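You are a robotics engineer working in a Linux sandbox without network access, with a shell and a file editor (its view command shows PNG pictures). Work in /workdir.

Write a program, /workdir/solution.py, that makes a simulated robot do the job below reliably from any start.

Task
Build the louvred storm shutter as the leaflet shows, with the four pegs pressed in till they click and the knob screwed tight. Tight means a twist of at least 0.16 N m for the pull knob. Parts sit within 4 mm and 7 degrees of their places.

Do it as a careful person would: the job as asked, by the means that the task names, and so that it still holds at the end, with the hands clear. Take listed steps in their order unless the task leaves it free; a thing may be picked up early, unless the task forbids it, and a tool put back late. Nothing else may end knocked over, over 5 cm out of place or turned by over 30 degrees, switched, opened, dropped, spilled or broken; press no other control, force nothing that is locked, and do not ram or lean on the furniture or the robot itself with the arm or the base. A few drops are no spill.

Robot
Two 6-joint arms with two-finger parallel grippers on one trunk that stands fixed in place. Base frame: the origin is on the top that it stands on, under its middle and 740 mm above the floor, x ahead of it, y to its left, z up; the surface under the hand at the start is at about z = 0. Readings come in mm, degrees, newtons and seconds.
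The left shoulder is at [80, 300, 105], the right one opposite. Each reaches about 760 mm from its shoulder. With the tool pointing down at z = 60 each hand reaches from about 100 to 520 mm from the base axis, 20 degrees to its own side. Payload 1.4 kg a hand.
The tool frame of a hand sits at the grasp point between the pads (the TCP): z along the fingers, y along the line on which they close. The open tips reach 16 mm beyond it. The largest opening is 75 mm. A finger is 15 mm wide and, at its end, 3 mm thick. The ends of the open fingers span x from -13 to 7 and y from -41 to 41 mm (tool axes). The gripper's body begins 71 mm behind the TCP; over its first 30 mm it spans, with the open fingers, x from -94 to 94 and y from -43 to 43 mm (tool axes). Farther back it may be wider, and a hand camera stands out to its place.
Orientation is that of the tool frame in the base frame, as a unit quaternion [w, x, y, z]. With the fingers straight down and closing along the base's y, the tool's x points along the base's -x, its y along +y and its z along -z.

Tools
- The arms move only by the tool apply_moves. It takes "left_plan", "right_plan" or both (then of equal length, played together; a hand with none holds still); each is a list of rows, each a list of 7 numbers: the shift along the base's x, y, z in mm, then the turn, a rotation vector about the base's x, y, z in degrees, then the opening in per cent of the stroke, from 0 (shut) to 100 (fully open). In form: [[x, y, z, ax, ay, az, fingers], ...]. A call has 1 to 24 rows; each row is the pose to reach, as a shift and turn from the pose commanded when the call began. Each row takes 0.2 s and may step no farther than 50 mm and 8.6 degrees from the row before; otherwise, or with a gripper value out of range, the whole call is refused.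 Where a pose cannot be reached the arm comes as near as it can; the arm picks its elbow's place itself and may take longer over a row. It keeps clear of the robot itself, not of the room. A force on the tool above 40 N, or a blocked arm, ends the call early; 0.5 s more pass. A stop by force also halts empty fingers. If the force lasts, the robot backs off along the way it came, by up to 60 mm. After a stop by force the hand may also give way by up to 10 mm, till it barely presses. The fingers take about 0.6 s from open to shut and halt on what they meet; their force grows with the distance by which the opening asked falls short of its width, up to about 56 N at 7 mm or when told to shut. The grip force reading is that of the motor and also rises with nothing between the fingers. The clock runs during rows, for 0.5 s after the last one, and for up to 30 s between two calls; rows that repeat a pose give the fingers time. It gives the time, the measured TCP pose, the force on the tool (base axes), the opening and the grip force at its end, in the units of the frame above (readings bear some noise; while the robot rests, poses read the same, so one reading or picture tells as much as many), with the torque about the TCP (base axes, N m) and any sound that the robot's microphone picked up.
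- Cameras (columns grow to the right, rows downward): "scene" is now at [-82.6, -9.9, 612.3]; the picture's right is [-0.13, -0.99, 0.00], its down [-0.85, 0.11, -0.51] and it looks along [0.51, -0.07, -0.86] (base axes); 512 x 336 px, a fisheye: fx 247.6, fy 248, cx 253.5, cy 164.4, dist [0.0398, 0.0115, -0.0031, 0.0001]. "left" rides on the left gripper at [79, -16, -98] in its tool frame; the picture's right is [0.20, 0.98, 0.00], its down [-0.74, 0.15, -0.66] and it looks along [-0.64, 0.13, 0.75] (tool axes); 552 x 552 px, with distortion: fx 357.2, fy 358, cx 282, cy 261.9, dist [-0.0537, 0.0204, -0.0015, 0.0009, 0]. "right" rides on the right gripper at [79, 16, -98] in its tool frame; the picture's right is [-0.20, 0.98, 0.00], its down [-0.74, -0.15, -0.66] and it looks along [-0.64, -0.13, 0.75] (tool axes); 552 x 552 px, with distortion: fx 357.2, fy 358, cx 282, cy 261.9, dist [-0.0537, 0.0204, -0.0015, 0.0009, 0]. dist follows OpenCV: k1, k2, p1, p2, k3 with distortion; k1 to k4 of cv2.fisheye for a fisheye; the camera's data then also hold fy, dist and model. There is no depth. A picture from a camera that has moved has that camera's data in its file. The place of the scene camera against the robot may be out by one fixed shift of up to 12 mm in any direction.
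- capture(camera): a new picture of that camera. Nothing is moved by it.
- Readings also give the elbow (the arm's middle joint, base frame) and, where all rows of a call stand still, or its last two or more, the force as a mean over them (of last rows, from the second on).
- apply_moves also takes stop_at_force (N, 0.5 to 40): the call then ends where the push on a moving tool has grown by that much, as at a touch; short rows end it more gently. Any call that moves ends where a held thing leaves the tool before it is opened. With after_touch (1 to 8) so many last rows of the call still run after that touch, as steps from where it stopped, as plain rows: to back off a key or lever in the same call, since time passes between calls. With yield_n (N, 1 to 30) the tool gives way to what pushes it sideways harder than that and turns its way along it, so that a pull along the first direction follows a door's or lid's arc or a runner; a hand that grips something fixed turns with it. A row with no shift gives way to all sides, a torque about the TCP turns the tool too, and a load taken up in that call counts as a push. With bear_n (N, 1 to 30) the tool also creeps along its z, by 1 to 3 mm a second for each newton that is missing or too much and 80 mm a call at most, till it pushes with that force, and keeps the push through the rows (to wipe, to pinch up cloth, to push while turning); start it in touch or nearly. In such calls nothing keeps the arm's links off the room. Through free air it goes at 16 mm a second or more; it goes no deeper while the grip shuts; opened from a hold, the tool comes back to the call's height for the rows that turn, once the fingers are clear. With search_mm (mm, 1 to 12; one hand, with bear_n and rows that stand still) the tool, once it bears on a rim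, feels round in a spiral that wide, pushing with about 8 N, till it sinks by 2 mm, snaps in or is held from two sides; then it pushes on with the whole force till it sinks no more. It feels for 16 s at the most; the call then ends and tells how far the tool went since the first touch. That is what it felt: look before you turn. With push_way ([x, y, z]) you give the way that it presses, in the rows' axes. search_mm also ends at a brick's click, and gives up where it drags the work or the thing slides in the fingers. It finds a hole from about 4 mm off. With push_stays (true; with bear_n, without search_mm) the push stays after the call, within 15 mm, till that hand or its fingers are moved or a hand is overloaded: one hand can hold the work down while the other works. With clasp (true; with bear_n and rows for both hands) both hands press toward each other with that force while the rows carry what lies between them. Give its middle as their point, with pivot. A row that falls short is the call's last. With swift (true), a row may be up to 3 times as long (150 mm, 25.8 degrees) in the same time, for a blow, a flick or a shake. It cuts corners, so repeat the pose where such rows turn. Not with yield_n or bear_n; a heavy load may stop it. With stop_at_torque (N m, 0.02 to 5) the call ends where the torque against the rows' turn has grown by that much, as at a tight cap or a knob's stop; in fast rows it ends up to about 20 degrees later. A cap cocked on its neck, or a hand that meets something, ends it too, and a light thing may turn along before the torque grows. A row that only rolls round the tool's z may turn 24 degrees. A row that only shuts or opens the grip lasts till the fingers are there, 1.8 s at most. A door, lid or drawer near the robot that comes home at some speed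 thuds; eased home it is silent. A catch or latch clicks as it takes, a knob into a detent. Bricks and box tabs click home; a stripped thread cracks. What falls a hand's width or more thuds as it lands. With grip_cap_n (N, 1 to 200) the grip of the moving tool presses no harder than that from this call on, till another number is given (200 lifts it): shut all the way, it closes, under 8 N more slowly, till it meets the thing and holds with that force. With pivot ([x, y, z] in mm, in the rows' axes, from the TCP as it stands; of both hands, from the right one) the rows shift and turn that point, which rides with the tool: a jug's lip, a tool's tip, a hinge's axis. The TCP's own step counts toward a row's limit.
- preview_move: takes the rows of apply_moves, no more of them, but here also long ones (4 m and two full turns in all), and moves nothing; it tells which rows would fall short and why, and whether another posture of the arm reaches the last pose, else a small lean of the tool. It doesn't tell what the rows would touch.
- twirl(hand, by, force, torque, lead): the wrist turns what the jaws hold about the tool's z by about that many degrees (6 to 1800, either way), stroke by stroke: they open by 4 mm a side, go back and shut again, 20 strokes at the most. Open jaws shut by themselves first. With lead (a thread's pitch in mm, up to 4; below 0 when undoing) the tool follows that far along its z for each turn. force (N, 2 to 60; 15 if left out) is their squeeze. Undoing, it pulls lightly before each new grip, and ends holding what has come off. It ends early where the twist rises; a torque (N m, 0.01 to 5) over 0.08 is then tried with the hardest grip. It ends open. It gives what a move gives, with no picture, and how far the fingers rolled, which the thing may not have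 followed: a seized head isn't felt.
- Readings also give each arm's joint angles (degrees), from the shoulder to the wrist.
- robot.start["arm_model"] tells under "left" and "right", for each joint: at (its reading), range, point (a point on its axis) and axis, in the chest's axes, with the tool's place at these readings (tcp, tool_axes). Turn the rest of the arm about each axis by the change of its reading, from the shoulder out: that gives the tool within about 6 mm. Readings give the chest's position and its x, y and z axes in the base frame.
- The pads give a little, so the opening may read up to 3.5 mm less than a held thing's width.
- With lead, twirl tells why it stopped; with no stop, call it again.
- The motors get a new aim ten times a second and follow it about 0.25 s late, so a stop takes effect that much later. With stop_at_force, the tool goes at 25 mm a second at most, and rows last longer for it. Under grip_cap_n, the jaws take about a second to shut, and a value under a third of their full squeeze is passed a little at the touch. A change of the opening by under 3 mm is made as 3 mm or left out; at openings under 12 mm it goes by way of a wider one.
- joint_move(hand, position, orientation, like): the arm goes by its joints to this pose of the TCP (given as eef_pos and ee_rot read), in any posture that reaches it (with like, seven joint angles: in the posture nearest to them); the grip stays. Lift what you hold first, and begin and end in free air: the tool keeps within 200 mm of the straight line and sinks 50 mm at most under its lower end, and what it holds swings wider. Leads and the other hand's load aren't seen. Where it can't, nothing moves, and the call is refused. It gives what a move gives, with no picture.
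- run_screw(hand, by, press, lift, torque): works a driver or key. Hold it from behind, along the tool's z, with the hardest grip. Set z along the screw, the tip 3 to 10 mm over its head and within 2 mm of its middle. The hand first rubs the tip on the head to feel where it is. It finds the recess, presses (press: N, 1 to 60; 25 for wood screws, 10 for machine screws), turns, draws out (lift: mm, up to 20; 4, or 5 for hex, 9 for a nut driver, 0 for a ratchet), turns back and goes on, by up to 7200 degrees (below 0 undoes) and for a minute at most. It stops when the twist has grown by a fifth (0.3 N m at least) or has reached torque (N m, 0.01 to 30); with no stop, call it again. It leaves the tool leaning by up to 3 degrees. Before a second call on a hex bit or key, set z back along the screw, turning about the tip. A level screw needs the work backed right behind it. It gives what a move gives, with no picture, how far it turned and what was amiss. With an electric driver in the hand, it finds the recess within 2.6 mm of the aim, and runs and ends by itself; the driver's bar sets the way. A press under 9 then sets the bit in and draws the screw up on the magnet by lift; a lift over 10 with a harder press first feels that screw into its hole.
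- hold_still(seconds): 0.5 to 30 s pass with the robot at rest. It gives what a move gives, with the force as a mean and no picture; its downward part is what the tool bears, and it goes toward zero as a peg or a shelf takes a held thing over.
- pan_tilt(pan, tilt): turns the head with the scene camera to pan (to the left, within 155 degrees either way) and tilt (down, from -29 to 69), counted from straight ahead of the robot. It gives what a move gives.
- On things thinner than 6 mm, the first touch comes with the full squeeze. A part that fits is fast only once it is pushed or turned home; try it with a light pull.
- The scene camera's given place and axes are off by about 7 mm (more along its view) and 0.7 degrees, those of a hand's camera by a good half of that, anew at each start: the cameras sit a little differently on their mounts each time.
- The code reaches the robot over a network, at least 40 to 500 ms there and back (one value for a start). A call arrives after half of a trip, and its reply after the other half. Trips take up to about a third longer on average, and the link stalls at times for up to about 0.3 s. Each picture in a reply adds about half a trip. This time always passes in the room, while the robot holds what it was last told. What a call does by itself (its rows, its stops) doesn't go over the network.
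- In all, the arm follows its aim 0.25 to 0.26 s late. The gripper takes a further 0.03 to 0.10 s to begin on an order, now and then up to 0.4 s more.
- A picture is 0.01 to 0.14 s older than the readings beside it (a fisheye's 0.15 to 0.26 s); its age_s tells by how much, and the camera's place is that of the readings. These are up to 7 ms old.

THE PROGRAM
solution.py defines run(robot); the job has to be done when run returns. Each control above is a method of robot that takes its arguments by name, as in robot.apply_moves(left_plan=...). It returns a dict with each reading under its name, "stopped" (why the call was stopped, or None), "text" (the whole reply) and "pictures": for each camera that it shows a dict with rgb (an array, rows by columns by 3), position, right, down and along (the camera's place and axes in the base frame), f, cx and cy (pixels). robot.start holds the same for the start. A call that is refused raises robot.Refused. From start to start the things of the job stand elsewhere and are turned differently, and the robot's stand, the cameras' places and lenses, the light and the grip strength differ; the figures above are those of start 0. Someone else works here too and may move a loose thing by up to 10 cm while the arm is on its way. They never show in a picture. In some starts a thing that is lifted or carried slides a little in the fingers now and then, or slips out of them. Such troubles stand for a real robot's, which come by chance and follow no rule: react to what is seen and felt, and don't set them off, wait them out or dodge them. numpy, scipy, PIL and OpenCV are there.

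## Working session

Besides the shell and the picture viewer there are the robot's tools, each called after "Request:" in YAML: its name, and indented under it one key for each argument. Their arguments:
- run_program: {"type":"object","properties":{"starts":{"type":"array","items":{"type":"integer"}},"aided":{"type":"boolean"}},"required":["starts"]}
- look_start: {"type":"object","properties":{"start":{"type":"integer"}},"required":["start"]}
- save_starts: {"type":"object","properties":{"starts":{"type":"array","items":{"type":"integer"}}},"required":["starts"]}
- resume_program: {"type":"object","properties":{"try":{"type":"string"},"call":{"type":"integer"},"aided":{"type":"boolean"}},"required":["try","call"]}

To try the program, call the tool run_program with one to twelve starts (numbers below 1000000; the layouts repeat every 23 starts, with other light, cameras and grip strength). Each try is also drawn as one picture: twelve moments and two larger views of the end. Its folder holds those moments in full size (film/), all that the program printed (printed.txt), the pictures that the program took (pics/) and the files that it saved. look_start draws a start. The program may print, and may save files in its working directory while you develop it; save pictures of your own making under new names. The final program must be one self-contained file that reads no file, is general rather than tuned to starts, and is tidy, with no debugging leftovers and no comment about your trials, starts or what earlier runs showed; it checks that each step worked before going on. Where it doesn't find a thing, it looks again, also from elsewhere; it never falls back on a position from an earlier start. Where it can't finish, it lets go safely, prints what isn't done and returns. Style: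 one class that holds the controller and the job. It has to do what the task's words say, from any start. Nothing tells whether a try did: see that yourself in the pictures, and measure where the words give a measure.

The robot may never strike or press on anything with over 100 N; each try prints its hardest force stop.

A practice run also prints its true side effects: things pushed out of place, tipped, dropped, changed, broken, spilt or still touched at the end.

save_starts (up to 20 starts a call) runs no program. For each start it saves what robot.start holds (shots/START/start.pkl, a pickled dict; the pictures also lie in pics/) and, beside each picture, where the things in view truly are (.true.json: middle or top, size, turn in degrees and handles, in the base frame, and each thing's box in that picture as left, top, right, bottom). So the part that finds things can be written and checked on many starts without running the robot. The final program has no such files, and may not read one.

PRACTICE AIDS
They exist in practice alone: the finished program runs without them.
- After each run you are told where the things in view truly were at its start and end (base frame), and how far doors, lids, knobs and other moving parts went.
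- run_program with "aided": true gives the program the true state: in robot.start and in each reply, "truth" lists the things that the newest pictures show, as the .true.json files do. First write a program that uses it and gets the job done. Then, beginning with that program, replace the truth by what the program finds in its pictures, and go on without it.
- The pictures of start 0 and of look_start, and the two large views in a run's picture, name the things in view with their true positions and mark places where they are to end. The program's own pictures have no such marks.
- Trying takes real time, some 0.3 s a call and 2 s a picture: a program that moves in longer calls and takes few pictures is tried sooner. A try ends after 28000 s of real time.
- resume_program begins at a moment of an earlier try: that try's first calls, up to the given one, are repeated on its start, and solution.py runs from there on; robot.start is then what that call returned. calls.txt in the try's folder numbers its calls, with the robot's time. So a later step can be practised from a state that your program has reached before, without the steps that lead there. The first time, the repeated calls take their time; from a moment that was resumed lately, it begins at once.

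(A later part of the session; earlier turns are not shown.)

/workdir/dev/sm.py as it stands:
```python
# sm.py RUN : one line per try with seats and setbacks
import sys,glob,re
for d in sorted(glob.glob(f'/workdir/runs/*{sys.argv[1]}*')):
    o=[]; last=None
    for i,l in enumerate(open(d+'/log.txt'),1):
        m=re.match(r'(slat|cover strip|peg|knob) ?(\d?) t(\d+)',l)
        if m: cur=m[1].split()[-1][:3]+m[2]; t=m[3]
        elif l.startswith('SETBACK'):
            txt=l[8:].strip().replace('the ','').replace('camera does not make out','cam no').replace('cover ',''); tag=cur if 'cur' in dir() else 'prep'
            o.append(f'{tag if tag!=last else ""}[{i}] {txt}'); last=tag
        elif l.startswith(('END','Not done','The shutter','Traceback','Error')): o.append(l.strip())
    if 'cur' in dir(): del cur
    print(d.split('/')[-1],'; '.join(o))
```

```bash
cd /workdir/dev; cat p7_job.py; cat p4_arm.py
```

```text
    # ------------------------------------------------------------ planning how a part gets to its seat

    def tools_at(self, place, grasp):
        """The tool poses for a grasp at a place; a round part is only ever held with level jaws."""
        tools = place.poses @ grasp.pose
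        return tools[np.abs(tools[:, 2, 1]) < 0.13] if place.kind.round else tools

    def best_tool(self, arm, room, place, grasp):
        """The easiest tool pose for a grasp at a place: (effort, pose)."""
        tools, best = self.tools_at(place, grasp), (math.inf, None)
        awkward = self.ease(arm, tools)
        for n in np.argsort(awkward):
            if awkward[n] >= best[0]:
                break
            T = tools[n]
            if isinstance(place, Seat):
                effort = self.effort(arm, room, T, [place.away(T)], grasp.width + 6)
            else:
                effort = self.effort(arm, room, T, [place.away(T), -55 * T[:3, 2]], grasp.opening)
            best = min(best, (effort, T), key=lambda option: option[0])
        return best

    def free_places(self, part, count, drop=1):
        """Places picked at random where the part can be let go just over the bench, well apart from everything."""
        kind, places = part.shape, []
        room = Room(None, [thing for thing in self.things if thing is not part])
        outline = kind.points[::1 + len(kind.points) // 40]
        for _ in range(15 * count):
            row, column = self.random.integers([100, 0], [330, MAP.shape[1]])
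            rest = kind.rests[0] if kind.round else kind.rests[self.random.integers(len(kind.rests))]
            pose = shift(MAP[row, column] + drop * Z) @ turn(Z * self.random.uniform(0, 360)) @ rest
            reach = min(length(pose[:3, 3] - arm_base(hand)) for hand in HANDS)
            if (250 < reach < 480 and length(pose[:3, 3]) > 200
                    and self.bench[row, np.clip(column + np.array([-90, 90]), 0, MAP.shape[1] - 1)].all()
                    and room.distances(apply(pose, outline)).min() > 35):
                places.append(Place(kind, pose))
                if len(places) == count:
                    break
        return places

    def meeting(self, kind, giver, given, taker, taken):
        """How one hand can offer its part to the other: (effort, the giver's tool pose, the taker's grasp)."""
        random, options = np.random.default_rng(1), []
        offers = random_turns(3000, random)
        offers[:, :3, 3] = random.uniform([200, -130, 140], [400, 130, 220], (3000, 3))
        slack = np.minimum(*(joint_room(giver.joints(offers @ shift(-back * Z), rough=True)) for back in (0, 50)))
        offers, slack = offers[slack > 10], slack[slack > 10]
        fingers = tool_balls(giver.hand, given.opening, given.pose)
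        for pose in kind.turns @ taken.pose:
            if between(fingers, tool_balls(taker.hand, taken.opening + 6, pose)) > 22:
                tools = offers @ inverse(given.pose) @ pose
                both = np.minimum.reduce([slack] + [joint_room(taker.joints(tools @ shift(-back * Z), rough=True))
                                                    for back in (0, 60)])
                options += [(20 / both[n], offers[n], tools[n], pose) for n in np.flatnonzero(both > 10)]
        rooms = [self.room(arm, self.loose(kind)) for arm in (giver, taker)]
        for effort, offer, tool, pose in sorted(options, key=lambda option: option[0])[:40]:
            giving, taking = giver.joints(offer, rough=True), taker.joints(tool, rough=True)
            if (rooms[0].clearance(giving, given.width, (kind, inverse(given.pose))) > 35
                    and rooms[1].clearance(taking, taken.opening) > 35
                    and between(giver.balls(giving, given.opening), taker.balls(taking, taken.opening + 6)) > 20):
                return effort, offer, Grasp(pose, taken.width, taken.cost, taken.final)
        return math.inf, None, None

    def plan(self, part, seat, relays, drop):
        """The cheapest chain of holds (arm, grasp) and places from where the part is to its seat: (cost, chain)."""
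        kind = part.shape
        holder = next((arm for arm in self.arms if arm.load is part), None)
        places = [Place(kind, part.pose), seat, *self.free_places(part, relays, drop)]
        holds = [(holder, Grasp(inverse(holder.hold), holder.grasp.width, 0, holder.grasp.final))] if holder else []
        holds += itertools.product(self.arms, kind.grasps)
        nodes, rooms = places + holds, {arm: self.room(arm, [part]) for arm in self.arms}
        poses, spots = np.array([place.poses for place in places]), np.array([place.pose[:3, 3] for place in places])
        detours = (cdist(spots, spots[:2]).sum(1) - length(spots[1] - spots[0])) / 500
        costs = np.full((len(nodes), len(nodes)), np.inf)
        for n, (arm, grasp) in enumerate(holds, len(places)):
            tools = poses @ grasp.pose
            usable = (tools[..., 2, 2] < 0) & ((np.abs(tools[..., 2, 1]) < 0.13) | (not kind.round))
            awkward = np.full(usable.shape, np.inf)
            awkward[usable] = self.ease(arm, tools[usable])
            costs[:len(places), n] = awkward.min(1) + grasp.cost
            costs[n, :len(places)] = awkward.min(1) + detours + 3
            costs[n, 1] = awkward[1].min() if grasp.final else np.inf
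            for m, (taker, taken) in enumerate(holds, len(places)):
                if taker is not arm and not kind.round:
                    costs[n, m] = 5 + taken.cost + 6 * (kind is STRIP and taken.final)
        if holder:
            costs[0], costs[:, len(places)] = np.inf, np.inf
            costs[0, len(places)] = 0.01

        def checked_cost(a, b):
            if min(a, b) >= len(places):
                return costs[a, b] + self.meeting(kind, *nodes[a], *nodes[b])[0]
            if a == 0 and holder:
                return costs[a, b]
            place, (arm, grasp) = nodes[min(a, b)], nodes[max(a, b)]
            effort = self.best_tool(arm, rooms[arm], place, grasp)[0]
            return effort + (grasp.cost if a < b else 0 if place is seat else detours[b] + 3)

        path = cheapest_path(costs, checked_cost, 500)
        if path is None:
            return math.inf, []
        return sum(costs[edge] for edge in zip(path, path[1:])), [nodes[n] for n in path]

    def best_plan(self, parts, seat):
        """The part that gets to the seat most easily, and its chain; places on the bench are tried if need be."""
        options = []
        for relays, drop in ((0, 1), (120, 1), (400, 1), (400, 8)):
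            options += [(*self.plan(part, seat, relays, drop), part) for part in parts]
            cost, chain, part = min(options, key=lambda option: option[0])
            if cost < (math.inf if relays else 12 if seat.kind is SLAT else 7):
                return part, chain
        for part in parts:
            part.sure = False
        if seat.kind.round and parts[0] in self.loose(seat.kind):
            self.nudge(parts[self.random.integers(len(parts))])
        if len(self.all_of(seat.kind)) < seat.kind.count:
            self.lost.add(seat.kind)
        raise Setback(f"no hand can bring a {seat.kind.name} to its seat")

    # ------------------------------------------------------------ taking, passing on and putting down

    def close_on(self, arm, part, grasp):
        """Shuts the fingers on the part, which comes to lie square between the pads."""
        self.grip(arm, 0)
        if not grasp.width - 4.5 < arm.width < grasp.width + 3:
            print('  closed to', arm.width)
            self.grip(arm, grasp.opening)
            part.sure = False
            raise Setback(f"the {arm.hand} hand missed the {part.shape.name}")
        hold = inverse(arm.pose()) @ part.pose
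        hold = max(hold @ part.shape.turns, key=lambda T: np.trace(T[:3, :3] @ grasp.pose[:3, :3]))
        across = hold[:3, :3] @ grasp.pose[:3, 1].round()
        if arm.width < np.ptp(part.shape.corners @ grasp.pose[:3, 1].round()) + 0.8:
            hold = shift(PAD) @ turn(np.degrees(cross(across, Y))) @ shift(-PAD) @ hold
        hold[1, 3] = inverse(grasp.pose)[1, 3]
        arm.load, arm.hold, arm.grasp = part, hold, grasp
        arm.carry()

    def let_go(self, arm, opening):
        arm.load = None
        self.grip(arm, opening)

    def reach_for(self, arm, part, T, together=False):
        """Brings the open fingers round the part; their pose T follows it as it is seen from ever nearer."""
        self.travel(arm, arm.joints(T @ shift(-60 * Z)), together)
        for mm, standoff, pace in ((3, 25, 0.6), (1, 0, 0.3)):
            before = part.pose
            seen = self.measure(arm, self.photograph(arm), part, part.doubt(mm), 0.7 if together else 0.55)
            if not (seen or together or part.shape.round and not standoff):
                arm.barred.append(arm.joints(T))
                part.sure = False
                raise Setback(f"the {part.shape.name} is not where it was")
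            step = gap(before, part.pose) * ([1, 1, 1, 0, 0, 1] if part.shape.round else 1)
            T = nudged(before, step) @ inverse(before) @ T
            self.glide(arm, T @ shift(-standoff * Z), pace)
        if length(gap(arm.pose(), T)[:3]) < 12:
            self.settle(arm, T, 1.0)
        if length(gap(arm.pose(), T)[:3]) > 5:
            arm.barred.append(arm.q)
            part.sure = False
            raise Setback(f"something is in the way of the {arm.hand} hand")

    def pick(self, arm, part, grasp):
        place = Place(part.shape, part.pose)
        part.pose, arm.opening = place.pose, grasp.opening
        self.reach_for(arm, part, self.best_tool(arm, self.room(arm, [part]), place, grasp)[1])
        self.close_on(arm, part, grasp)
        self.rise(arm, place.away(arm.pose()))
        self.see_load(arm, self.photograph(arm))

    def put_down(self, arm, place):
        part, grasp = arm.load, Grasp(inverse(arm.hold), arm.grasp.width)
        T = self.best_tool(arm, self.room(arm), place, grasp)[1]
        goal = T @ arm.hold
        self.travel(arm, arm.joints(shift(0.7 * place.away(T)) @ T))
        self.see_load(arm, self.photograph(arm))
        T = goal @ inverse(arm.hold)
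        T[2, 3] -= min(apply(T, TIP_CORNERS)[:, 2].min(), 0) + 1
        self.glide(arm, T, 0.25, free=False)
        self.let_go(arm, grasp.opening)
        part.pose, part.sure = shift(-Z * part.lowest()) @ part.pose, False
        self.glide(arm, arm.pose() @ shift(-55 * Z), 0.5)
        self.measure(arm, self.photograph(arm), part, part.doubt(3), 0.7)
        part.ground()

    def set_aside(self, arm):
        """Lets go of the load just over a free spot of the bench, as near to lying as the hand can hold it."""
        part, room, poses = arm.load, self.room(arm), random_turns(6000, self.random)
        poses[:, :3, 3] = self.random.choice([place.pose[:3, 3] for place in self.free_places(part, 60)], len(poses))
        poses[:, 2, 3] = 4 - (poses[:, 2, :3] @ part.shape.corners.T).min(1)
        tools = poses @ inverse(arm.hold)
        for T in tools[np.argsort(poses[:, 2, 3] + self.ease(arm, tools))[:200]]:
            if (self.effort(arm, room, T, [60 * Z], arm.grasp.opening) < 5
                    and room.clearance(arm.joints(T), arm.width, arm.cargo()) > 2):
                self.travel(arm, arm.joints(shift(60 * Z) @ T))
                self.glide(arm, T, free=False)
                self.let_go(arm, arm.grasp.opening)
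                self.lose(part)
                self.rise(arm, 60 * Z)
                return

    def nudge(self, part):
        """Pushes a small part that no hand can take a little way, with shut fingertips, to where there is more room."""
        spot, options = part.pose[:3, 3] * [1, 1, 0], []
        tips = combined(fan(Z, range(0, 360, 30)), fan(Y, (0, -15, -30, -45)), DOWN, fan(Z, range(0, 360, 45)), shift(-15 * Z))
        tips[:, 2, 3] = 2 - (tips[:, 2, :3] @ TIP_CORNERS.T).min(1)
        for arm, way in itertools.product(self.arms, fan(Z, range(0, 360, 30))[:, :3, 0]):
            behind = 12 + np.argmax(Room(None, [part]).distances(spot + 6 * Z - np.outer(range(12, 70), way)) > 11)
            space = self.room(arm, [part]).distances(spot + 10 * Z + np.outer([30, 60, 90], way)).min()
            tools = shift(spot - behind * way) @ tips
            gain = way @ unit(np.clip(spot, [330, -450, 0], [331, 450, 0]) - spot + 0.1)
            costs = self.ease(arm, tools) - 2 * np.abs(tools[:, :3, 1] @ way) + 150 / max(space, 1) - 4 * gain
            options += [(costs[n], arm, tools[n], (behind + 45) * way) for n in np.argsort(costs)[:60]
                        if costs[n] < 20 and gain > -0.2]
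        for _, arm, T, push in sorted(options, key=lambda option: option[0]):
            if (self.effort(arm, self.room(arm), T, [50 * Z], 0) < 15
                    and self.effort(arm, self.room(arm, [part]), shift(push) @ T, [50 * Z, -push / 2], 0) < 15):
                arm.opening = 30
                self.travel(arm, arm.joints(shift(50 * Z) @ T))
                self.measure(arm, self.photograph(arm), part, part.doubt(3))
                arm.opening, T = 0, shift(part.pose[:3, 3] * [1, 1, 0] - spot) @ T
                for goal in (shift(25 * Z) @ T, T, shift(push) @ T, shift(push + 50 * Z) @ T):
                    self.glide(arm, goal, 0.15, free=False)
                part.pose = shift(45 * unit(push)) @ part.pose
                self.lose(part)
                return

    def hand_over(self, giver, taken):
        taker, part = self.other(giver), giver.load
        given = Grasp(inverse(giver.hold), giver.grasp.width)
        _, offer, taken = self.meeting(part.shape, giver, given, taker, taken)
        self.travel(giver, giver.joints(offer))
        self.grip(giver, 0)
        self.see_load(giver, self.photograph(giver))
        taker.opening = taken.opening + 6
        self.reach_for(taker, part, part.pose @ taken.pose, together=True)
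        self.close_on(taker, part, taken)
        self.let_go(giver, given.opening + 2)
        self.glide(giver, giver.pose() @ shift(-50 * Z), 0.6)
        self.see_load(taker, self.photograph(taker))

    def candidates(self, kind):
        """Loose parts of a kind that a hand's camera has seen closely; it looks for one if there is none."""
        for look in range(kind.count + 7):
            if kind is SLAT and not self.slots:
                racks = self.all_of(RACK)
                self.look_at(racks[0].pose[:3, 3] + 40 * Z, 280, racks[0]) if racks else self.survey()
                continue
            parts = [part for part in self.loose(kind) if self.on_frame(part.pose[:3, 3])] or self.loose(kind)
            parts = sorted(parts, key=lambda part: (part.lowest() > 3, part.pose[1, 3]))[:1 if kind is SLAT else None]
            unsure = [part for part in parts if not part.sure or part.shaky and look < 4]
            if not parts or kind in self.lost:
                self.lost.discard(kind)
                self.seek(kind)
            elif unsure:
                unsure[0].sure = unsure[0].shaky = False
                self.look_at(unsure[0].pose[:3, 3], 200 if kind.round else 290, unsure[0])
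                if unsure[0] in self.things and not unsure[0].sure:
                    self.forget(unsure[0])
            else:
                return parts
        raise Setback(f"no {kind.name} is to be made out")

    def fetch(self, seat):
        """Gets a part for the seat into a hand that can put it there: (arm, the part's pose on letting go)."""
        for _ in range(8):
            holder = next((arm for arm in self.arms if arm.load), None)
            part, chain = self.best_plan([holder.load] if holder else self.candidates(seat.kind), seat)
            if not holder:
                self.pick(chain[1][0], part, chain[1][1])
            elif chain[2] is seat:
                return holder, self.best_tool(holder, self.room(holder), seat, chain[1][1])[1] @ holder.hold
            elif isinstance(chain[2], Place):
                self.put_down(holder, chain[2])
            else:
                self.hand_over(holder, chain[2][1])
        raise Setback(f"the {seat.kind.name} does not come to hand as it should")


# ---------------------------------------------------------------- what is known of an arm and of the room

FINGER_BALLS = np.array(
    [[x, r, z, r] for x, z, r in (
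        (5.3, 13.6, 1.4), (1.2, 13.6, 1.4), (-3.4, 13.6, 1.4), (4.6, 7, 2.1), (-2, 7, 2.1), (-9, 7, 1.8), (4, 0, 2.7),
        (-6, 0, 2.5), (-15, 0, 2), (3.3, -9, 3.5), (-10, -9, 3.1), (-22.5, -9, 2.8), (1.2, -20, 5.5), (-14, -20, 4.5),
        (-31, -21, 4), (-1.5, -32, 8), (-22, -32, 6), (-44, -35, 5.5), (-4.5, -46, 11), (-28, -46, 9), (-57, -45, 7),
        (-6, -58, 13), (-35, -58, 11), (-71, -54, 9))] + [[-89, y, -57, 5] for y in (7, 18)])
BODY_BALLS = np.array([[x, y, -87, 17] for x in (-16, -47, -78) for y in (-28, 0, 28)]
                      + [[-44, 0, z, 38] for z in (-118, -145, -172)]
                      + [[15, 4, -117, 11], [48, 10, -112, 11], [86, 17, -107, 19]], float)
TOOL_BALLS = 2 * len(FINGER_BALLS) + len(BODY_BALLS)
LINK_BALLS = [(4, 3, 0.5, 36), (4, 3, 1, 38), (3, 2, 0.2, 34), (3, 2, 0.4, 34), (3, 2, 0.6, 36), (3, 2, 0.8, 42),
              (3, 2, 1, 50), (2, 1, 0.25, 42), (2, 1, 0.5, 40), (2, 1, 0.75, 40), (2, 1, 1, 48)]


def gravity_torques(hand, q):
    """The torque (N m) that the arm's weight puts on each joint."""
    T, points, axes = arm_chain(hand, q)
    centres = np.vstack([(points[1:4] + points[2:5]) / 2, points[4], apply(T, [0, 0, -110])])
    weights = np.triu(np.ones((6, 5)), -1) * [1.2, 1.0, 0.45, 0.4, 0.9] * -9.81e-3
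    moments = weights @ centres - weights.sum(1)[:, None] * points
    return (cross(moments, Z) * axes).sum(1)


def tool_balls(hand, width, T):
    """Balls (x, y, z, radius) that fill the gripper at the pose T."""
    finger = FINGER_BALLS + [0, width / 2, 0, 0]
    balls = np.vstack([finger, finger * [1, -1, 1, 1], BODY_BALLS * [1, -SIDE[hand], 1, 1]])
    balls[:, :3] = apply(T, balls[:, :3])
    return balls


def steepest(T):
    """The steepest way up for a tool at T in the plane of its pads."""
    return unit(Z - T[:3, 1] * T[2, 1])


def between(balls, others):
    """The least gap between two sets of balls."""
    return float((cdist(balls[:, :3], others[:, :3]) - balls[:, 3:] - others[:, 3]).min())


class Thing:
    """Something on the bench: its shape, where it is taken to be, and whether a hand's camera saw it there."""

    def __init__(self, shape, pose):
        self.shape, self.pose, self.score = shape, pose, 0.0
        self.sure = self.shaky = False

    def lowest(self):
        return apply(self.pose, self.shape.corners)[:, 2].min()

    def bounds(self):
        return apply(self.pose, self.shape.boxes.reshape(-1, 3))

    def doubt(self, mm):
        """The covariance of its pose if its points may be off by about so much, but not off the bench."""
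        squares = self.shape.corners ** 2
        levers = np.sqrt((squares.sum(1)[:, None] - squares).max(0))
        doubt = spread(self.pose, mm, np.minimum(np.degrees(0.6 * mm / levers), 12 if self.shape.round else 3))
        if self.lowest() < 1.5 and self.shape.round:
            doubt[2, 2] = 0.1
        return doubt

    def ground(self):
        """Lifts each end that seems sunk into the bench."""
        heights = apply(self.pose, self.shape.corners)[:, 2]
        ahead, behind = (min(heights[self.shape.corners[:, 0] * s > 0].min(), 0) for s in (1, -1))
        tilt = cross(self.pose[:3, 0], Z) * math.degrees((behind - ahead) / (2 * self.shape.radius))
        self.pose = nudged(self.pose, np.append(np.zeros(3), tilt))
        self.pose[2, 3] -= min(self.lowest(), 0)


class Arm:
    """An arm's readings, command and load, with running estimates of its friction and of its errors.

    The errors are the state of a Kalman filter, six numbers each: joint offsets, a share of them that
    changes with posture, the joints' give under gravity, the step of the base and the step of the tool.
    """
    SPREADS = np.array([[1.5] * 6, [0.12] * 6, [0.01, 0.08, 0.08, 0.25, 0.3, 0.1], [10, 10, 5, 1, 1, 1],
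                        [1, 1, 1, 0.3, 0.3, 0.3]])
    FRICTION = np.array([0.46, 0.45, 1.0, 1.45, 1.25, 1.0])
    SAG = np.array([0, -0.17, -0.17, 0, 0, 0])
    STIFFNESS = np.array([80.0, 80.0, 80.0, 10.0, 10.0, 10.0])
    BACKLASH = np.array([0.18, 0.06, 0.04, 0.06, 0.08, 0.06])

    def __init__(self, hand):
        self.hand, self.mount = hand, nominal_mount(hand)
        self.errors, self.doubt = np.zeros((5, 6)), np.diag(self.SPREADS.ravel() ** 2)
        self.errors[2, 3:5] = 0.55
        self.base = self.tool = np.eye(4)
        self.q = self.aim = self.load = self.hold = self.grasp = None
        self.way, self.extra_lag = np.zeros(6), np.zeros((2, 6))
        self.width = self.opening = 75.0
        self.aim_known, self.barred, self.views, self.trail = False, [], [], []

    def read(self, q, width):
        moved = np.abs(q - (q if self.q is None else self.q)).sum()
        if moved > 0.3:
            keep = np.ones((5, 6))
            keep[1] = 0.8 * math.exp(-moved / 60)
            self.errors *= keep
            self.doubt *= np.outer(keep, keep)
            self.doubt += np.diag(((1 - keep ** 2) * self.SPREADS ** 2).ravel())
        self.q, self.width = q, width
        self.carry()

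    def carry(self):
        if self.load:
            self.load.pose = self.pose() @ self.hold

    def bend(self, q):
        offset, drift, give = self.errors[:3]
        return offset + drift + give * gravity_torques(self.hand, q + offset) - self.BACKLASH * self.way

    def pose(self):
        return self.base @ forward(self.hand, self.q + self.bend(self.q)) @ self.tool

    def joints(self, T, rough=False):
        """The readings at which the tool truly has this pose; rough ones can be had for an array of poses."""
        q = joints_for(self.hand, inverse(self.base) @ T @ inverse(self.tool))
        return q - (self.errors[0] if rough or np.isnan(q).any() else self.bend(q - self.errors[0]))

    def slopes(self, point):
        """The step, about this point, that the tool makes for one unit of each error."""
        T = self.pose()
        J = jacobian(self.hand, self.q + self.errors[0])
        return carried(point - T[:3, 3]) @ np.hstack([
            J, J, J * gravity_torques(self.hand, self.q), carried(T[:3, 3] - arm_base(self.hand)),
            np.kron(np.eye(2), T[:3, :3])])

    def correct(self, change):
        self.errors += change.reshape(5, 6)
        self.base = nudged(shift(arm_base(self.hand)), self.errors[3]) @ shift(-arm_base(self.hand))
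        self.tool = nudged(np.eye(4), self.errors[4])
        self.carry()

    def lag(self, q, way):
        """By how much each joint's command has to lead it when it turns that way."""
        friction = self.FRICTION + [0, 0.115 * abs(gravity_torques(self.hand, q)[1]), 0, 0, 0, 0]
        return self.SAG + way * (friction + np.where(way > 0, *self.extra_lag))

    def learn_lag(self, goal, moving):
        short = np.clip((goal - self.q) * self.way, -0.4, 0.4) * moving
        self.extra_lag += 0.55 * short * np.array([self.way > 0, self.way < 0])
        self.extra_lag = np.clip(self.extra_lag, -0.6 * self.FRICTION, 0.9 * self.FRICTION)

    def balls(self, q, width, load=None):
        """Balls (x, y, z, radius) that fill the gripper, the arm and, last, the load (shape, pose in hand)."""
        T, points, _ = arm_chain(self.hand, q + self.errors[0] + self.errors[1])
        balls = [tool_balls(self.hand, width, T @ self.tool),
                 [[*(points[a] + (points[b] - points[a]) * f), r] for a, b, f, r in LINK_BALLS]]
        if load:
            outline = apply(T @ self.tool @ load[1], load[0].points[::1 + len(load[0].points) // 30])
            balls.append(np.column_stack([outline, np.zeros(len(outline))]))
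        balls = np.vstack(balls)
        balls[:, :3] = apply(self.base, balls[:, :3])
        return balls

    def cargo(self):
        return self.load and (self.load.shape, self.hold)


class Room:
    """The obstacles that one arm has to mind: boxes round things, the bench, and balls of the other arm."""

    def __init__(self, arm, things, balls=None, margin=0.0):
        boxes = [(inverse(thing.pose), low, high) for thing in things for low, high in thing.shape.boxes]
        self.axes = np.vstack([T[:3, :3] for T, _, _ in boxes]).T
        self.middles = np.concatenate([(low + high) / 2 - T[:3, 3] for T, low, high in boxes])
        self.halves = np.concatenate([(high - low) / 2 for _, low, high in boxes])
        self.arm, self.other, self.margin = arm, balls, margin

    def distances(self, points):
        """From each point to the nearest box; below zero within one."""
        beyond = (np.abs(points @ self.axes - self.middles) - self.halves).reshape(len(points), -1, 3)
        return (np.sqrt((np.maximum(beyond, 0) ** 2).sum(2)) + np.minimum(beyond.max(2), 0)).min(1)

    def clearance(self, q, width, load=None):
        """The least gap round the arm at these joint angles; the fingertips may brush the bench."""
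        balls = self.arm.balls(q, width, load)
        arm_end = TOOL_BALLS + len(LINK_BALLS)
        own, moving = balls[arm_end - 3:arm_end], np.delete(balls, range(TOOL_BALLS, arm_end), 0)
        free = np.delete(balls, [arm_end - 2, arm_end - 1], 0)
        heights, fingers = free[:, 2] - free[:, 3], 2 * len(FINGER_BALLS)
        gap = min((self.distances(free[:, :3]) - free[:, 3]).min(), 4 * (heights[:fingers].min() + 2),
                  heights[fingers:].min(), between(moving, own))
        return gap if self.other is None else min(gap, between(balls, self.other) - self.margin)
```

```bash
cd /workdir/dev; cat p6_seeing.py; cat dbg.py
```

```text
    # ------------------------------------------------------------ measuring with the hands' cameras

    def gripper(self, arm):
        key = arm.hand, round(arm.width)
        if key not in self.grippers:
            self.grippers[key] = Shape("dark", gripper_solids(*key), 2.0)
        return self.grippers[key]

    def photograph(self, arm):
        data = self.robot.capture(camera=arm.hand)["pictures"][arm.hand]
        picture = Picture(data, arm.pose() @ arm.mount, self.balances.get(arm.hand))
        self.balances[arm.hand] = picture.balance
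        return picture

    def find_mount(self, arm, picture):
        """Places the camera on its gripper by the fingers' outline, the camera's place being the better known."""
        mount = picture.pose = nominal_mount(arm.hand)
        lever = carried(-mount[:3, 3])
        doubt = lever @ spread(mount, 4, 0.3) @ lever.T
        starts = np.vstack([np.zeros(3), 6 * np.eye(3), -6 * np.eye(3)])
        fits = [picture.fit(self.gripper(arm), np.eye(4), doubt, reach=30, start=shift(s)) for s in starts]
        best = max(fits, key=lambda fit: fit.count)
        best = picture.fit(self.gripper(arm), np.eye(4), doubt, reach=6, start=best.pose)
        arm.mount = inverse(best.pose) @ mount
        picture.pose = arm.pose() @ arm.mount
        return best.count > 80

    def screens(self, picture, thing):
        """The shapes and poses of whatever may hide a part of the thing."""
        eye, near = picture.pose[:3, 3], []
        sight = unit(thing.pose[:3, 3] - eye)
        for each in self.things:
            to = each.pose[:3, 3] - eye
            if (each is not thing and each.shape not in (TRUNK, WALL, HOLDER, REST) and (each.sure or each.shape is not BLOCK)
                    and length(cross(to, sight)) < each.shape.radius + thing.shape.radius):
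                near.append((each.shape, each.pose))
        return near + [(self.gripper(arm), arm.pose()) for arm in self.arms]

    def best_fit(self, picture, thing, doubt, tries=16, start=None):
        """Fits the thing from its pose or a start and, while that is poor, from others that the doubt allows."""
        others, scale = self.screens(picture, thing), [1, 1, 1] + [thing.shape.radius / 80] * 3
        mm = math.sqrt(np.linalg.eigvalsh(doubt * np.outer(scale, scale))[-1])
        pixels = mm * picture.K[0, 0] / length(thing.pose[:3, 3] - picture.pose[:3, 3])
        reach = min(max(2.5 * pixels, 7.0), 30.0)
        fit = picture.fit(thing.shape, thing.pose, doubt, others, reach if start is None else 6, start)
        for _ in range(min(int(pixels / 1.5), tries)):
            if fit.share > 0.8 and fit.count > thing.shape.enough:
                break
            start = nudged(thing.pose, self.random.multivariate_normal(np.zeros(6), doubt))
            fit = max(fit, picture.fit(thing.shape, thing.pose, doubt, others, reach, start), key=Fit.worth)
        return fit

    def measure(self, arm, picture, thing, doubt, share=0.55, start=None):
        """Fits the thing in a hand's picture, and divides the correction between it and the arm's errors.

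        doubt is the covariance of the thing's own pose. Gives the fit, or None if the thing is not there.
        """
        slopes = arm.slopes(thing.pose[:3, 3]) * (thing is not arm.load)
        total = slopes @ arm.doubt @ slopes.T + doubt
        fit = self.best_fit(picture, thing, total, start=start)
        if thing.shape in (SLAT, STRIP) and fit.ends < 0.6:
            along, others = np.append(thing.pose[:3, 0], np.zeros(3)), self.screens(picture, thing)
            slack = np.outer(along, along) * 15 ** 2
            slid = max((picture.fit(thing.shape, thing.pose, total + slack, others, 12, nudged(fit.pose, along * mm))
                        for mm in (-27, -18, -11, -5, 5, 11, 18, 27)), key=Fit.worth)
            if slid.ends > max(fit.ends + 0.2, 0.45) and slid.worth() > fit.worth():
                fit, doubt, total = slid, doubt + slack, total + slack
        if fit.share < share or fit.count < thing.shape.enough:
            return None
        seen = inverse(picture.pose) @ fit.pose
        for _ in range(2):
            pull = np.linalg.solve(total, gap(thing.pose, picture.pose @ seen))
            if thing is not self.frame:
                thing.pose, thing.sure = nudged(thing.pose, doubt @ pull), True
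            for each in self.arms:
                if each.load is thing:
                    each.hold = inverse(each.pose()) @ thing.pose
            arm.correct(-arm.doubt @ slopes.T @ pull)
            picture.pose = arm.pose() @ arm.mount
        gain = fit.evidence @ np.linalg.inv(np.eye(6) + total @ fit.evidence)
        arm.doubt -= arm.doubt @ slopes.T @ gain @ slopes @ arm.doubt
        arm.doubt = (arm.doubt + arm.doubt.T) / 2
        return fit

    def see_frame(self, arm, picture):
        return self.measure(arm, picture, self.frame, spread(self.frame.pose, 0.15, 0.04))

    def see_load(self, arm, picture):
        """Measures how the load sits in the fingers, between whose pads it can slide and turn."""
        T = arm.pose()
        lever = carried(arm.load.pose[:3, 3] - apply(T, PAD))
        for loose, share in ((1, 0.72), (4, 0.75), (1, 0.55), (4, 0.6)):
            doubt = spread(T, [2 * loose, 0.3, 2 * loose], [0.6 * loose ** 2, 2 * loose, 0.4])
            if self.measure(arm, picture, arm.load, lever @ doubt @ lever.T, share):
                return True
        return False

    def viewpoint(self, arm, points, distance, avoid=()):
        """Joint angles from which the hand's camera has a free view of the points, or None."""
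        point = points.mean(0)
        camera = [shift(-Z * distance * far) @ turn(Y * 20) @ shift(-arm.mount[:3, 3]) for far in (1.0, 1.3, 1.7)]
        tools = combined(shift(point), fan(Z, range(0, 360, 30)), fan(Y, (-5, -20, -35, -50, -65)), DOWN,
                         fan(Z, range(0, 360, 45)), camera)
        postures, cameras = arm.joints(tools, rough=True), tools @ arm.mount
        sights, local = point - cameras[:, :3, 3], (points - cameras[:, None, :3, 3]) @ cameras[:, :3, :3]
        far, outside = np.linalg.norm(sights, axis=1), np.abs(local[..., :2] / local[..., 2:] + [0, 0.35]) - [0.65, 0.3]
        costs = (4 * far / distance + 4 * sights[:, 2] / far + np.linalg.norm(postures - arm.q, axis=1) / 100
                 + 10 * np.maximum(outside, 0).max((1, 2)))
        for used in avoid:
            costs += 3 * np.exp(-np.linalg.norm(postures - used, axis=1) / 50)
        usable, room = np.flatnonzero(joint_room(postures) > 8), self.room(arm)
        big = [thing for thing in self.things if thing.shape in (LEAFLET, TRUNK, FRAME)]
        for n in usable[np.argsort(costs[usable])][:200]:
            if (all(thing.shape.hit(thing.pose, point - sights[n], sights[n:n + 1] / far[n])[0][0] > far[n] - 3
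                    for thing in big) and room.clearance(postures[n], arm.width, arm.cargo()) > 35):
                return postures[n]
        return None

    def calibrate(self, arm):
        """Learns the camera's mount and the arm's errors from several views of the frame."""
        used, good, mounted = [], 0, False
        for distance in (300, 230, 260, 200, 330, 280, 240):
            goal = self.viewpoint(arm, self.frame.pose[None, :3, 3] + RAIL_TOP * Z, distance, used)
            if goal is None:
                continue
            used.append(goal)
            self.travel(arm, goal)
            picture = self.photograph(arm)
            mounted = mounted or self.find_mount(arm, picture)
            good += mounted and self.see_frame(arm, picture) is not None
            if good == 3:
                return
        raise Setback(f"the {arm.hand} camera does not make out the frame")

    # ------------------------------------------------------------ finding things

    def all_of(self, kind):
        return [thing for thing in self.things if thing.shape is kind]

    def loose(self, kind):
        """The known parts of a kind that are neither in their seats nor in a hand."""
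        taken = [seat.part for seat in self.seats] + [arm.load for arm in self.arms]
        return [part for part in self.all_of(kind) if part not in taken]

    def forget(self, part):
        self.things.remove(part)
        self.mirages.append(part)

    def lose(self, part):
        """Forgets a part that has to be found again before any other of its kind is used."""
        self.forget(part)
        self.lost.add(part.shape)

    def on_frame(self, point):
        return (np.abs(apply(inverse(self.frame.pose), point)[:2]) < [120, 175]).all()

    def plan_view(self, picture, colour, level):
        """A map of how surely the cells at this height show the colour where no known thing accounts for it."""
        cells, eye = MAP + level * Z, picture.pose[:3, 3]
        pixels = picture.project(cells)
        shown = picture.shows(pixels, 1) & self.bench & (np.linalg.norm(cells - eye, axis=2) < 3 * (eye[2] - level))
        view = np.where(shown, picture.sample(picture.mask(colour), pixels), np.float32(0.15))
        marked = (view > 0.2) & (colour != "wood")
        balls = np.vstack([arm.balls(arm.q, arm.width)[0 if picture.fisheye else TOOL_BALLS:] for arm in self.arms])
        points, centres = cells[marked], balls[:, :3] - eye
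        ahead = (points - eye) @ centres.T / np.linalg.norm(points - eye, axis=1)[:, None]
        covered = ((ahead > 0) & ((centres ** 2).sum(1) - ahead ** 2 < (balls[:, 3] + 3) ** 2)).any(1)
        for thing in self.things:
            if thing.shape in (LEAFLET, TRUNK):
                covered |= picture.hidden(points, [(thing.shape, thing.pose)], 0, 12 if thing.shape is LEAFLET else 35)
            elif thing.shape.colour == colour:
                covered |= picture.hidden(points, [(thing.shape, thing.pose)], -200, 4)
        view[marked] *= ~covered
        return view

    def matches(self, view, kind, rest):
        """For each cell of the map: how well the kind's outline fits there at best, and at which heading."""
        scores, headings = np.zeros_like(view), np.zeros_like(view)
        x, y, wide, high = cv2.boundingRect(cv2.erode((view > 0.4).astype(np.uint8), np.ones((2, 2))))
        border = int(kind.radius / CELL / 2) + 10
        window = np.s_[max(y - border, 0):y + high + border, max(x - border, 0):x + wide + border]
        for yaw in np.arange(-90, 270 if kind is PEG else 90, max(2.5, 400 / kind.radius)) if wide else ():
            score = cv2.filter2D(view[window], -1, kind.footprint(turn(Z * yaw) @ rest, CELL))
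            headings[window][score > scores[window]] = yaw
            scores[window] = np.maximum(scores[window], score)
        return scores, headings

    def make_out(self, arm, picture, kind, place):
        """The part that a hand's picture shows at a place on the map, on the bench or on something; or None."""
        eye, spot, trials = picture.pose[:3, 3], place[:3, 3], []
        rise, room = (eye - spot) / (eye[2] - spot[2]), Room(None, self.things)
        variants, perches = fan(Z, range(0, 360, 60 if kind is KNOB else 360)), [(0, 0), (14, 0), (RAIL_TOP, 0)]
        if not kind.round:
            variants = [shift(X * mm) for mm in (0, -10, 10, -22, 22)]
            perches += [(lift, side * math.degrees(lift / kind.radius)) for lift in (6, RAIL_TOP / 2) for side in (1, -1)]
        for variant, (lift, tilt), rest in itertools.product(variants, perches, kind.rests):
            pose = place @ variant @ turn(Y * tilt) @ rest
            pose[:3, 3] += rise * (rest[2, 3] + lift - spot[2]) - Z * rest[2, 3]
            thing = Thing(kind, pose)
            doubt = thing.doubt(4) if kind.round else thing.doubt(7) + spread(pose, 0, [10 * bool(tilt), 0, 0])
            doubt[:3, :3] += np.outer(rise, rise) * (8 if lift else 1) ** 2
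            fit = self.best_fit(picture, thing, doubt, 3)
            afloat = lift > 0 and room.distances(apply(fit.pose, kind.points)).min() > 6
            worth = fit.worth() * (1 + fit.ends) * (1 - 0.08 * (lift > 0) - (0.4 if kind.round else 0.1) * afloat)
            trials.append((worth * (fit.count > 2.5 * kind.enough), len(trials), thing, doubt, fit))
            if min(fit.share, fit.ends) > 0.88 and trials[-1][0]:
                break
        worth, _, thing, doubt, fit = max(trials)
        fit = worth and fit.share > 0.55 and self.measure(arm, picture, thing, doubt, start=fit.pose)
        if not fit:
            return None
        thing.ground()
        whole = picture.shows(picture.project(thing.bounds())).all()
        thing.shaky = not kind.round and not (whole and fit.share > 0.75 and fit.ends > 0.6)
        return thing

    def spot(self, picture, kind, arm=None):
        """Adds the missing things of a kind that a picture shows: roughly, or closely in one from the arm."""
        if len(self.all_of(kind)) == kind.count:
            return
        rest = kind.rests[0]
        corners = apply(rest, kind.corners)
        level = rest[2, 3] if kind in PARTS else corners[:, 2].max()
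        scores, headings = self.matches(self.plan_view(picture, "bright" if kind is RACK else kind.colour, level), kind, rest)
        for mirage in self.mirages:
            if mirage.shape is kind and not arm:
                scores[np.linalg.norm(MAP - mirage.pose[:3, 3], axis=2) < 30] *= 0.6
        for _ in range(kind.count + 3):
            cell = np.unravel_index(scores.argmax(), scores.shape)
            if scores[cell] < 0.27 or len(self.all_of(kind)) == kind.count:
                return
            place = shift(MAP[cell]) @ turn(Z * headings[cell])
            thing = self.make_out(arm, picture, kind, shift(level * Z) @ place) if arm else Thing(kind, place @ rest)
            local, margin = apply(inverse(place), MAP)[..., :2], 8 if arm else 20
            if thing is None:
                scores[np.linalg.norm(local, axis=2) < 4 + kind.radius / 6] = 0
            else:
                thing.score = scores[cell]
                scores[((local > corners.min(0)[:2] - margin) & (local < corners.max(0)[:2] + margin)).all(2)] = 0
                self.things.append(thing)

    def overview(self):
        """A picture of the whole bench from the scene camera, with the arms raised out of its way."""
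        pan, azimuth = next(self.outlooks)
        for arm in self.arms:
            if self.frame is None:
                self.follow(arm, [arm.q - [0, 20 * (arm.q[1] > 0), 0, 0, 0, 0], RAISED])
            else:
                self.travel(arm, np.append(azimuth, RAISED[1:]))
        self.robot.pan_tilt(pan=pan, tilt=56)
        self.robot.hold_still(seconds=0.5)
        data = self.robot.capture(camera="scene")["pictures"]["scene"]
        return Picture(data, pose_of(data["position"], data["right"], data["along"]))

    def find_room(self, picture):
        """Finds the bench's ends, with the wall at the right one, and the leaflet that stands at its back."""
        self.things, self.bench = self.things[:1], np.ones_like(self.bench)
        wood = self.plan_view(picture, "wood", 0)[(MAP[:, 0, 0] > 150) & (MAP[:, 0, 0] < 600)].mean(0)
        ends = MAP[0, np.convolve(wood > 0.5, np.ones(9), "same") > 4, 1]
        if len(ends) < 2:
            raise Setback("the bench is not to be seen")
        self.bench = (MAP[..., 1] > ends[0] + 10) & (MAP[..., 1] < ends[-1] - 10)
        self.bench &= Room(None, self.things).distances(MAP.reshape(-1, 3)).reshape(self.bench.shape) > 10
        self.things.append(Thing(WALL, shift(ends[0] * Y)))
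        white = (self.plan_view(picture, "white", 0) > 0.5) & (MAP[..., 0] > 380)
        white = cv2.morphologyEx(white.astype(np.uint8), cv2.MORPH_OPEN, np.ones((5, 5)))
        hulls = [cv2.convexHull(each) for each in cv2.findContours(white, cv2.RETR_EXTERNAL, cv2.CHAIN_APPROX_NONE)[0]]
        if hulls:
            columns, rows = cv2.approxPolyDP(max(hulls, key=cv2.contourArea), 5, True)[:, 0].T
            corners = MAP[rows, columns]
            a, b = max(zip(corners, np.roll(corners, -1, 0)), key=lambda edge: edge[1][1] - edge[0][1])
            if length(b - a) > 250:
                self.things.append(Thing(LEAFLET, pose_of((a + b) / 2, a - b, Z) @ turn(X * -30)))

    def find_frame(self, picture):
        """Places the frame on the bench, and gives by how much the camera has it too high."""
        self.spot(picture, FRAME)
        for frame in self.all_of(FRAME):
            rise = unit(picture.pose[:3, 3] - frame.pose[:3, 3])
            doubt = spread(frame.pose, 6, [0.5, 0.5, 3])
            doubt[:3, :3] += np.outer(rise, rise) * 15 ** 2
            fit = self.best_fit(picture, frame, doubt)
            if fit.share > 0.4:
                self.frame, frame.pose = frame, pose_of(fit.pose[:3, 3] * [1, 1, 0], fit.pose[:3, 0], Z)
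                self.things += [Thing(BATTENS, frame.pose), Thing(STUD, frame.pose)]
                return fit.pose[2, 3]
        raise Setback("the frame is not to be seen")

    def survey(self):
        """Finds the room, the frame and whatever else the scene camera shows."""
        picture = self.overview()
        if self.frame is None:
            self.find_room(picture)
            self.scene_error = self.find_frame(picture)
        picture.pose[2, 3] -= self.scene_error
        for kind in (STRIP, PEG, KNOB) + (() if self.slots else (RACK,)):
            self.spot(picture, kind)
        for kind in (BLOCK, REST):
            known = self.all_of(kind)
            self.things = [thing for thing in self.things if thing.shape is not kind]
            self.spot(picture, kind)
            if known and (known[0].sure or all(thing.score < known[0].score for thing in self.all_of(kind))):
                self.things = [thing for thing in self.things if thing.shape is not kind] + known

    def unpack(self, rack):
        """Takes note of the single slats in the rack and of their holder."""
        self.things.remove(rack)
        self.slots = [rack.pose @ slot for slot in RACK_SLOTS]
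        self.things += [Thing(HOLDER, rack.pose)] + [Thing(SLAT, slot) for slot in self.slots]

    def face(self, points, distance):
        """Points a free hand's camera at the points, from a fresh side; gives that arm, or None."""
        for arm in sorted(self.arms, key=lambda arm: length(points.mean(0) - arm_base(arm.hand))):
            goal = None if arm.load else self.viewpoint(arm, points, distance, arm.views[-2:])
            if goal is not None:
                arm.views.append(goal)
                self.travel(arm, goal)
                return arm
        return None

    def look_at(self, point, distance, target=None):
        """Looks at a point with a free hand's camera, and brings the things round it up to date."""
        arm = self.face(target.bounds() if target else point[None], distance)
        if arm is None:
            return
        picture = self.photograph(arm)
        self.see_frame(arm, picture)
        for thing in [thing for kind in (RACK, *PARTS, BLOCK, REST) for thing in self.loose(kind)]:
            middle = thing.pose[None, :3, 3]
            plain = (picture.shows(picture.project(middle), 60)[0] and length(middle - point) < 200
                     and not picture.hidden(middle + 5 * Z, self.screens(picture, thing), 12, 3)[0])
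            if thing is target or plain and (thing.shape.round or thing.shape in (BLOCK, REST)):
                vague = thing.shape in (STRIP, PEG, KNOB) and not thing.sure
                if not vague and self.measure(arm, picture, thing, thing.doubt(3 if thing.sure else 8)):
                    if thing.shape is RACK:
                        self.unpack(thing)
                elif thing.shape not in (BLOCK, REST):
                    self.forget(thing)
        for kind in PARTS if self.slots else PARTS[1:]:
            self.spot(picture, kind, arm)
        for slat in [Thing(SLAT, slot) for slot in self.slots]:
            if (len(self.all_of(SLAT)) < SLAT.count and all(length(gap(slat.pose, each.pose)[:3]) > 15 for each in self.all_of(SLAT))
                    and self.measure(arm, picture, slat, slat.doubt(3))):
                self.things.append(slat)

    def seek(self, kind):
        """Looks for a missing part: where one was last, then from above, then close up all over the bench."""
        known = len(self.loose(kind))
        points = [point + 10 * Z for point in MAP[60:380:95, 50::100][self.bench[60:380:95, 50::100]]]
        last = next((part for part in reversed(self.mirages) if part.shape is kind), self.frame)
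        near = last.pose[:3, 3] * [1, 1, 0] + 10 * Z
        for point in [near, None, near + RAIL_TOP * Z, *sorted(points, key=lambda point: length(point - near))]:
            if point is None:
                self.survey()
            else:
                self.look_at(point, 280)
            if len(self.loose(kind)) > known:
                return
        raise Setback(f"a {kind.name} is nowhere to be seen")


# ======== development only
import pickle, time, traceback, os
np.set_printoptions(precision=2, suppress=True, linewidth=170)
_print = print; LOG = []
def print(*a): LOG.append(' '.join(map(str, a)))
import io, base64, zlib
class Counted:
    def __init__(s, robot, n=0): s.robot, s.calls, s.start, s.Refused = robot, n, robot.start, robot.Refused
    def __getattr__(s, name):
        f = getattr(s.robot, name)
        def call(**k): s.calls += 1; return f(**k)
        return call
def statics():
    d = {}
    for k, v in globals().items():
        if isinstance(v, Shape) or k in ('Arm', 'Thing', 'Seat', 'Place', 'Grasp'): d[k] = v
    return d
def dump(state):
    ids = {id(v): k for k, v in statics().items()}
    def conv(o):
        if id(o) in ids: return ('static', ids[id(o)])
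        if isinstance(o, (Arm, Thing, Place, Grasp)):
            if id(o) not in seen: seen[id(o)] = len(objs); objs.append(None); objs[seen[id(o)]] = (type(o).__name__, conv(o.__dict__))
            return ('obj', seen[id(o)])
        if isinstance(o, dict): return ('dict', [(conv(k), conv(v)) for k, v in o.items()])
        if isinstance(o, (list, tuple, set)): return (type(o).__name__, [conv(v) for v in o])
        return ('raw', o)
    seen, objs = {}, []; top = conv(state)
    return zlib.compress(pickle.dumps((top, objs)))
def undump(blob):
    top, objs = pickle.loads(zlib.decompress(blob)); S = statics(); made = [object.__new__(S[k]) for k, _ in objs]
    def conv(o):
        k, v = o
        return {'static': lambda: S[v], 'obj': lambda: made[v], 'dict': lambda: {conv(a): conv(b) for a, b in v}, 'raw': lambda: v,
                'list': lambda: [conv(a) for a in v], 'tuple': lambda: tuple(conv(a) for a in v), 'set': lambda: {conv(a) for a in v}}[k]()
    for m, (_, d) in zip(made, objs): m.__dict__.update(conv(d))
    return conv(top)
CK = None
class Dev(ShutterBuilder):
    def checkpoint(s, name):
        if not hasattr(s.robot, 'calls'): return
        state = {k: v for k, v in s.__dict__.items() if k not in ('robot', 'guard', 'grippers', 'outlooks', 'pic', 'last', 'seen')}
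        open(f'ck_{s.robot.calls}_{name.replace(" ", "")}.bin', 'wb').write(dump(state))
    def fill(s, seat):
        s.checkpoint(seat.name); print(seat.name, f't{s.t:.0f} call{s.robot.calls}'); super().fill(seat)
    def restore(s):
        s.__dict__.update(undump(base64.b64decode(CK))); s.robot.calls = CK_CALL; [x.__dict__.setdefault('shaky', False) for x in s.things]; [x.__dict__.setdefault('trail', []) for x in s.arms]; [setattr(x, 'done', x.part is not None) for x in s.seats if not hasattr(x, 'done')]; s.balances = {k: v for k, v in s.balances.items() if len(v) == 3}
    n = 0; t = 0; truth = {}; store = []; texts = []; moves = []
    def take_readings(s, reply):
        s.t = reply['t']; s.last = reply; s.texts.append(reply['text'])
        return super().take_readings(reply)
    def photograph(s, arm):
        s.flush()
        data = s.robot.capture(camera=arm.hand)
        s.seen = data.get('truth', [])
        data = data['pictures'][arm.hand]
        p = Picture(data, arm.pose() @ arm.mount, s.balances.get(arm.hand)); s.balances[arm.hand] = p.balance
        s.n += 1; p.fits = []; p.tag = f'{s.n} {arm.hand[0]} t{s.t:.0f}'; s.pic = p
        s.store.append(dict(n=s.n, hand=arm.hand, data=data, pose=p.pose, balance=p.balance, width=arm.width, tool=arm.pose(), q=arm.q, meas=[]))
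        return p
    def play(s, arm, aims, **o):
        q0 = arm.q
        try: return super().play(arm, aims, **o)
        finally:
            extra = [l for l in s.last['text'].split('\n') if not l.startswith(('t:', 'left_', 'right_', 'chest', 'head')) and 'joints allow' not in l and 'stops so far' not in l]
            s.moves.append(f"t{s.t:.1f} {arm.hand[0]} rows{len(aims)} q{arm.q.round(1)} lead{(aims[-1] - arm.q).round(1)} p{arm.pose()[:3, 3].round(1)} F{s.last[arm.hand + '_wrist_force']} w{arm.width} {' '.join(extra)}")
            if extra: print('   TEXT', s.t, extra)
    def flush(s):
        p = getattr(s, 'pic', None)
        if p is None: return
        im = np.clip(p.rgb[..., ::-1] * 1.2, 0, 255).astype(np.uint8).copy()
        for f in p.fits:
            if hasattr(f, 'marks'):
                for x, g in zip(f.marks[0], f.marks[2]):
                    cv2.circle(im, tuple(np.round(np.clip(x, -999, 999) * 8).astype(int).tolist()), 8, (0, 255, 0) if g else (0, 0, 255), -1, cv2.LINE_AA, 3)
        if not p.fisheye: im = im[::-1, ::-1].copy()
        cv2.putText(im, p.tag, (5, 24), 0, .9, (0, 255, 255), 2)
        cv2.imwrite(f'd{s.n:03d}.jpg', im); s.pic = None
    def measure(s, arm, picture, thing, doubt, *aa, **kw):
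        g = thing.pose.copy(); c0 = picture.pose.copy(); t0 = time.process_time(); real = picture.fit; fits = []
        def spy(*a, **k): fits.append(real(*a, **k)); return fits[-1]
        picture.fit = spy; f = super().measure(arm, picture, thing, doubt, *aa, **kw); del picture.fit
        b = f or max(fits, key=Fit.worth); picture.fits.append(b); name = name_of(thing.shape)
        s.store[-1]['meas'].append(dict(name=name, guess=g, doubt=doubt, cam=c0, fit=b.pose, ok=f is not None, count=b.count, share=b.share))
        print(f'   #{s.n} {arm.hand[0]} {name}{"*" if thing is arm.load else ""} {"ok" if f else "NO"} n{b.count} {b.share:.2f}/{b.ends:.1f} x{len(fits)} d', gap(g, b.pose).round(1), f'{time.process_time() - t0:.1f}s')
        return f
    def settle(s, arm, goal, *a, **k):
        t = s.t; e = gap(arm.pose(), goal); ok = super().settle(arm, goal, *a, **k)
        if VERBOSE: print(f'   settle {arm.hand[0]} {ok} {s.t - t:.0f}s', e.round(1), '->', gap(arm.pose(), goal).round(1))
        return ok
    def route(s, arm, goal, room, *a):
        t0 = time.process_time(); p = super().route(arm, goal, room, *a)
        if VERBOSE or p is None: print(f'   route {arm.hand[0]} t{s.t:.0f}', goal.round(), None if p is None else len(p), f'{time.process_time() - t0:.1f}s')
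        return p
    def balks(s, arm, path, opening):
        r = super().balks(arm, path, opening); s.nb = getattr(s, 'nb', 0) + 1
        if r.any(): print('   balks', arm.hand[0], r.astype(int), np.round(path[-1]))
        return r
    def overview(s):
        s.flush(); p = super().overview(); s.n += 1; p.fits = []; p.tag = f'{s.n} scene t{s.t:.0f}'; s.pic = p
        return p
    def survey(s):
        super().survey()
        print('  survey', [(name_of(t.shape), t.pose[:2, 3].round().tolist()) for t in s.things if t.shape in (FRAME, STRIP, PEG, KNOB, RACK, BLOCK, REST, LEAFLET)])
    def best_plan(s, parts, seat):
        t0 = time.process_time(); part, chain = super().best_plan(parts, seat)
        gs = seat.kind.grasps
        print('  plan', '>'.join('@' + str(c.pose[:2, 3].round()) if isinstance(c, Place) else c[0].hand[0].upper() + str(gs.index(c[1]) if c[1] in gs else 'h') for c in chain), f't{s.t:.0f} {time.process_time() - t0:.1f}s')
        return part, chain
    def forget(s, part):
        print('  forget', part.shape.name, part.pose[:3, 3].round()); super().forget(part)
    def look_at(s, point, distance, target=None):
        print('  look_at', point.round(), target and target.shape.name); super().look_at(point, distance, target)
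def name_of(shape): return getattr(shape, 'name', '?')
VERBOSE = False
def run(robot):
    if CK and 'left_joint angles' not in robot.start: robot.start = robot.hold_still(seconds=0.5)
    d = Dev(Counted(robot))
    if CK: d.restore()
    try: d.build()
    except Exception: print(traceback.format_exc()[-500:])
    d.flush(); print('END t', d.t); open('log.txt', 'w').write('\n'.join(LOG) + '\n'); _print('\n'.join(l for l in LOG if not l.startswith('  '))[-300:])
    open('moves.txt', 'w').write('\n'.join(d.moves)); open('texts.txt', 'w').write('\n\n'.join(d.texts))
    pickle.dump(d.store, open('store.pkl', 'wb'))
```

```bash
cd /workdir/dev; python sm.py 037; cat lg.sh; ls ../tries 2>/dev/null | tail -15; ls /workdir
```

```text
037_start60 END t 767.5
037_start61 str2[288] left arm finds no free way; [326] strip is not where it was; [363] strip is not where it was; [406] strip is not where it was; [435] left arm finds no free way; [476] strip is not where it was; END t 1553.8
037_start62 sla4[115] left arm cannot reach; peg1[287] peg is not where it was; END t 1015.0
037_start63 peg4[441] peg is not where it was; The shutter is built.; END t 1801.9
037_start64 str2[261] strip is not where it was; END t 1020.1
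037_start65 sla4[109] right arm was stopped: stopped in row 8 (right hand): held thing left tool; commanded pose is now measured one; END t 1044.6
037_start66 END t 1099.4
037_start67 str2[234] right arm cannot reach; The shutter is built.; END t 1959.6
037_start68 peg1[308] peg is not where it was; END t 1232.8
037_start71 str1[265] strip does not go down between rails; [311] strip does not go down between rails; [361] strip does not go down between rails; str2[400] right arm was stopped: stopped in row 7 (right hand): held thing left tool; commanded pose is now measured one; peg4[612] peg is not where it was; The shutter is built.; END t 2004.7
037_start73 str1[207] strip is not where it was; peg4[485] right cam no peg in hand; [510] right cam no peg in hand; The shutter is built.; END t 1911.3
037_start74 peg1[281] peg is not where it was; peg2[445] peg is not in its seat; [518] peg is not in its seat; END t 1454.3
# lg.sh RUN from to : compact log
d=$(ls -d /workdir/runs/*$1 2>/dev/null | head -1); [ -z "$d" ] && d=$(ls -d /workdir/runs/*$1* | head -1)
cut -c1-${4:-130} $d/log.txt | sed -n "$2,$3p" | grep -v 'frame ok' | grep -v "\['stops so far" | sed 's/  */ /g; s/\[ /[/g; s/ [0-9.]*s$//; s/cover //'
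dev
dev_old1
pics
runs
shots
solution.py
start0
v
```

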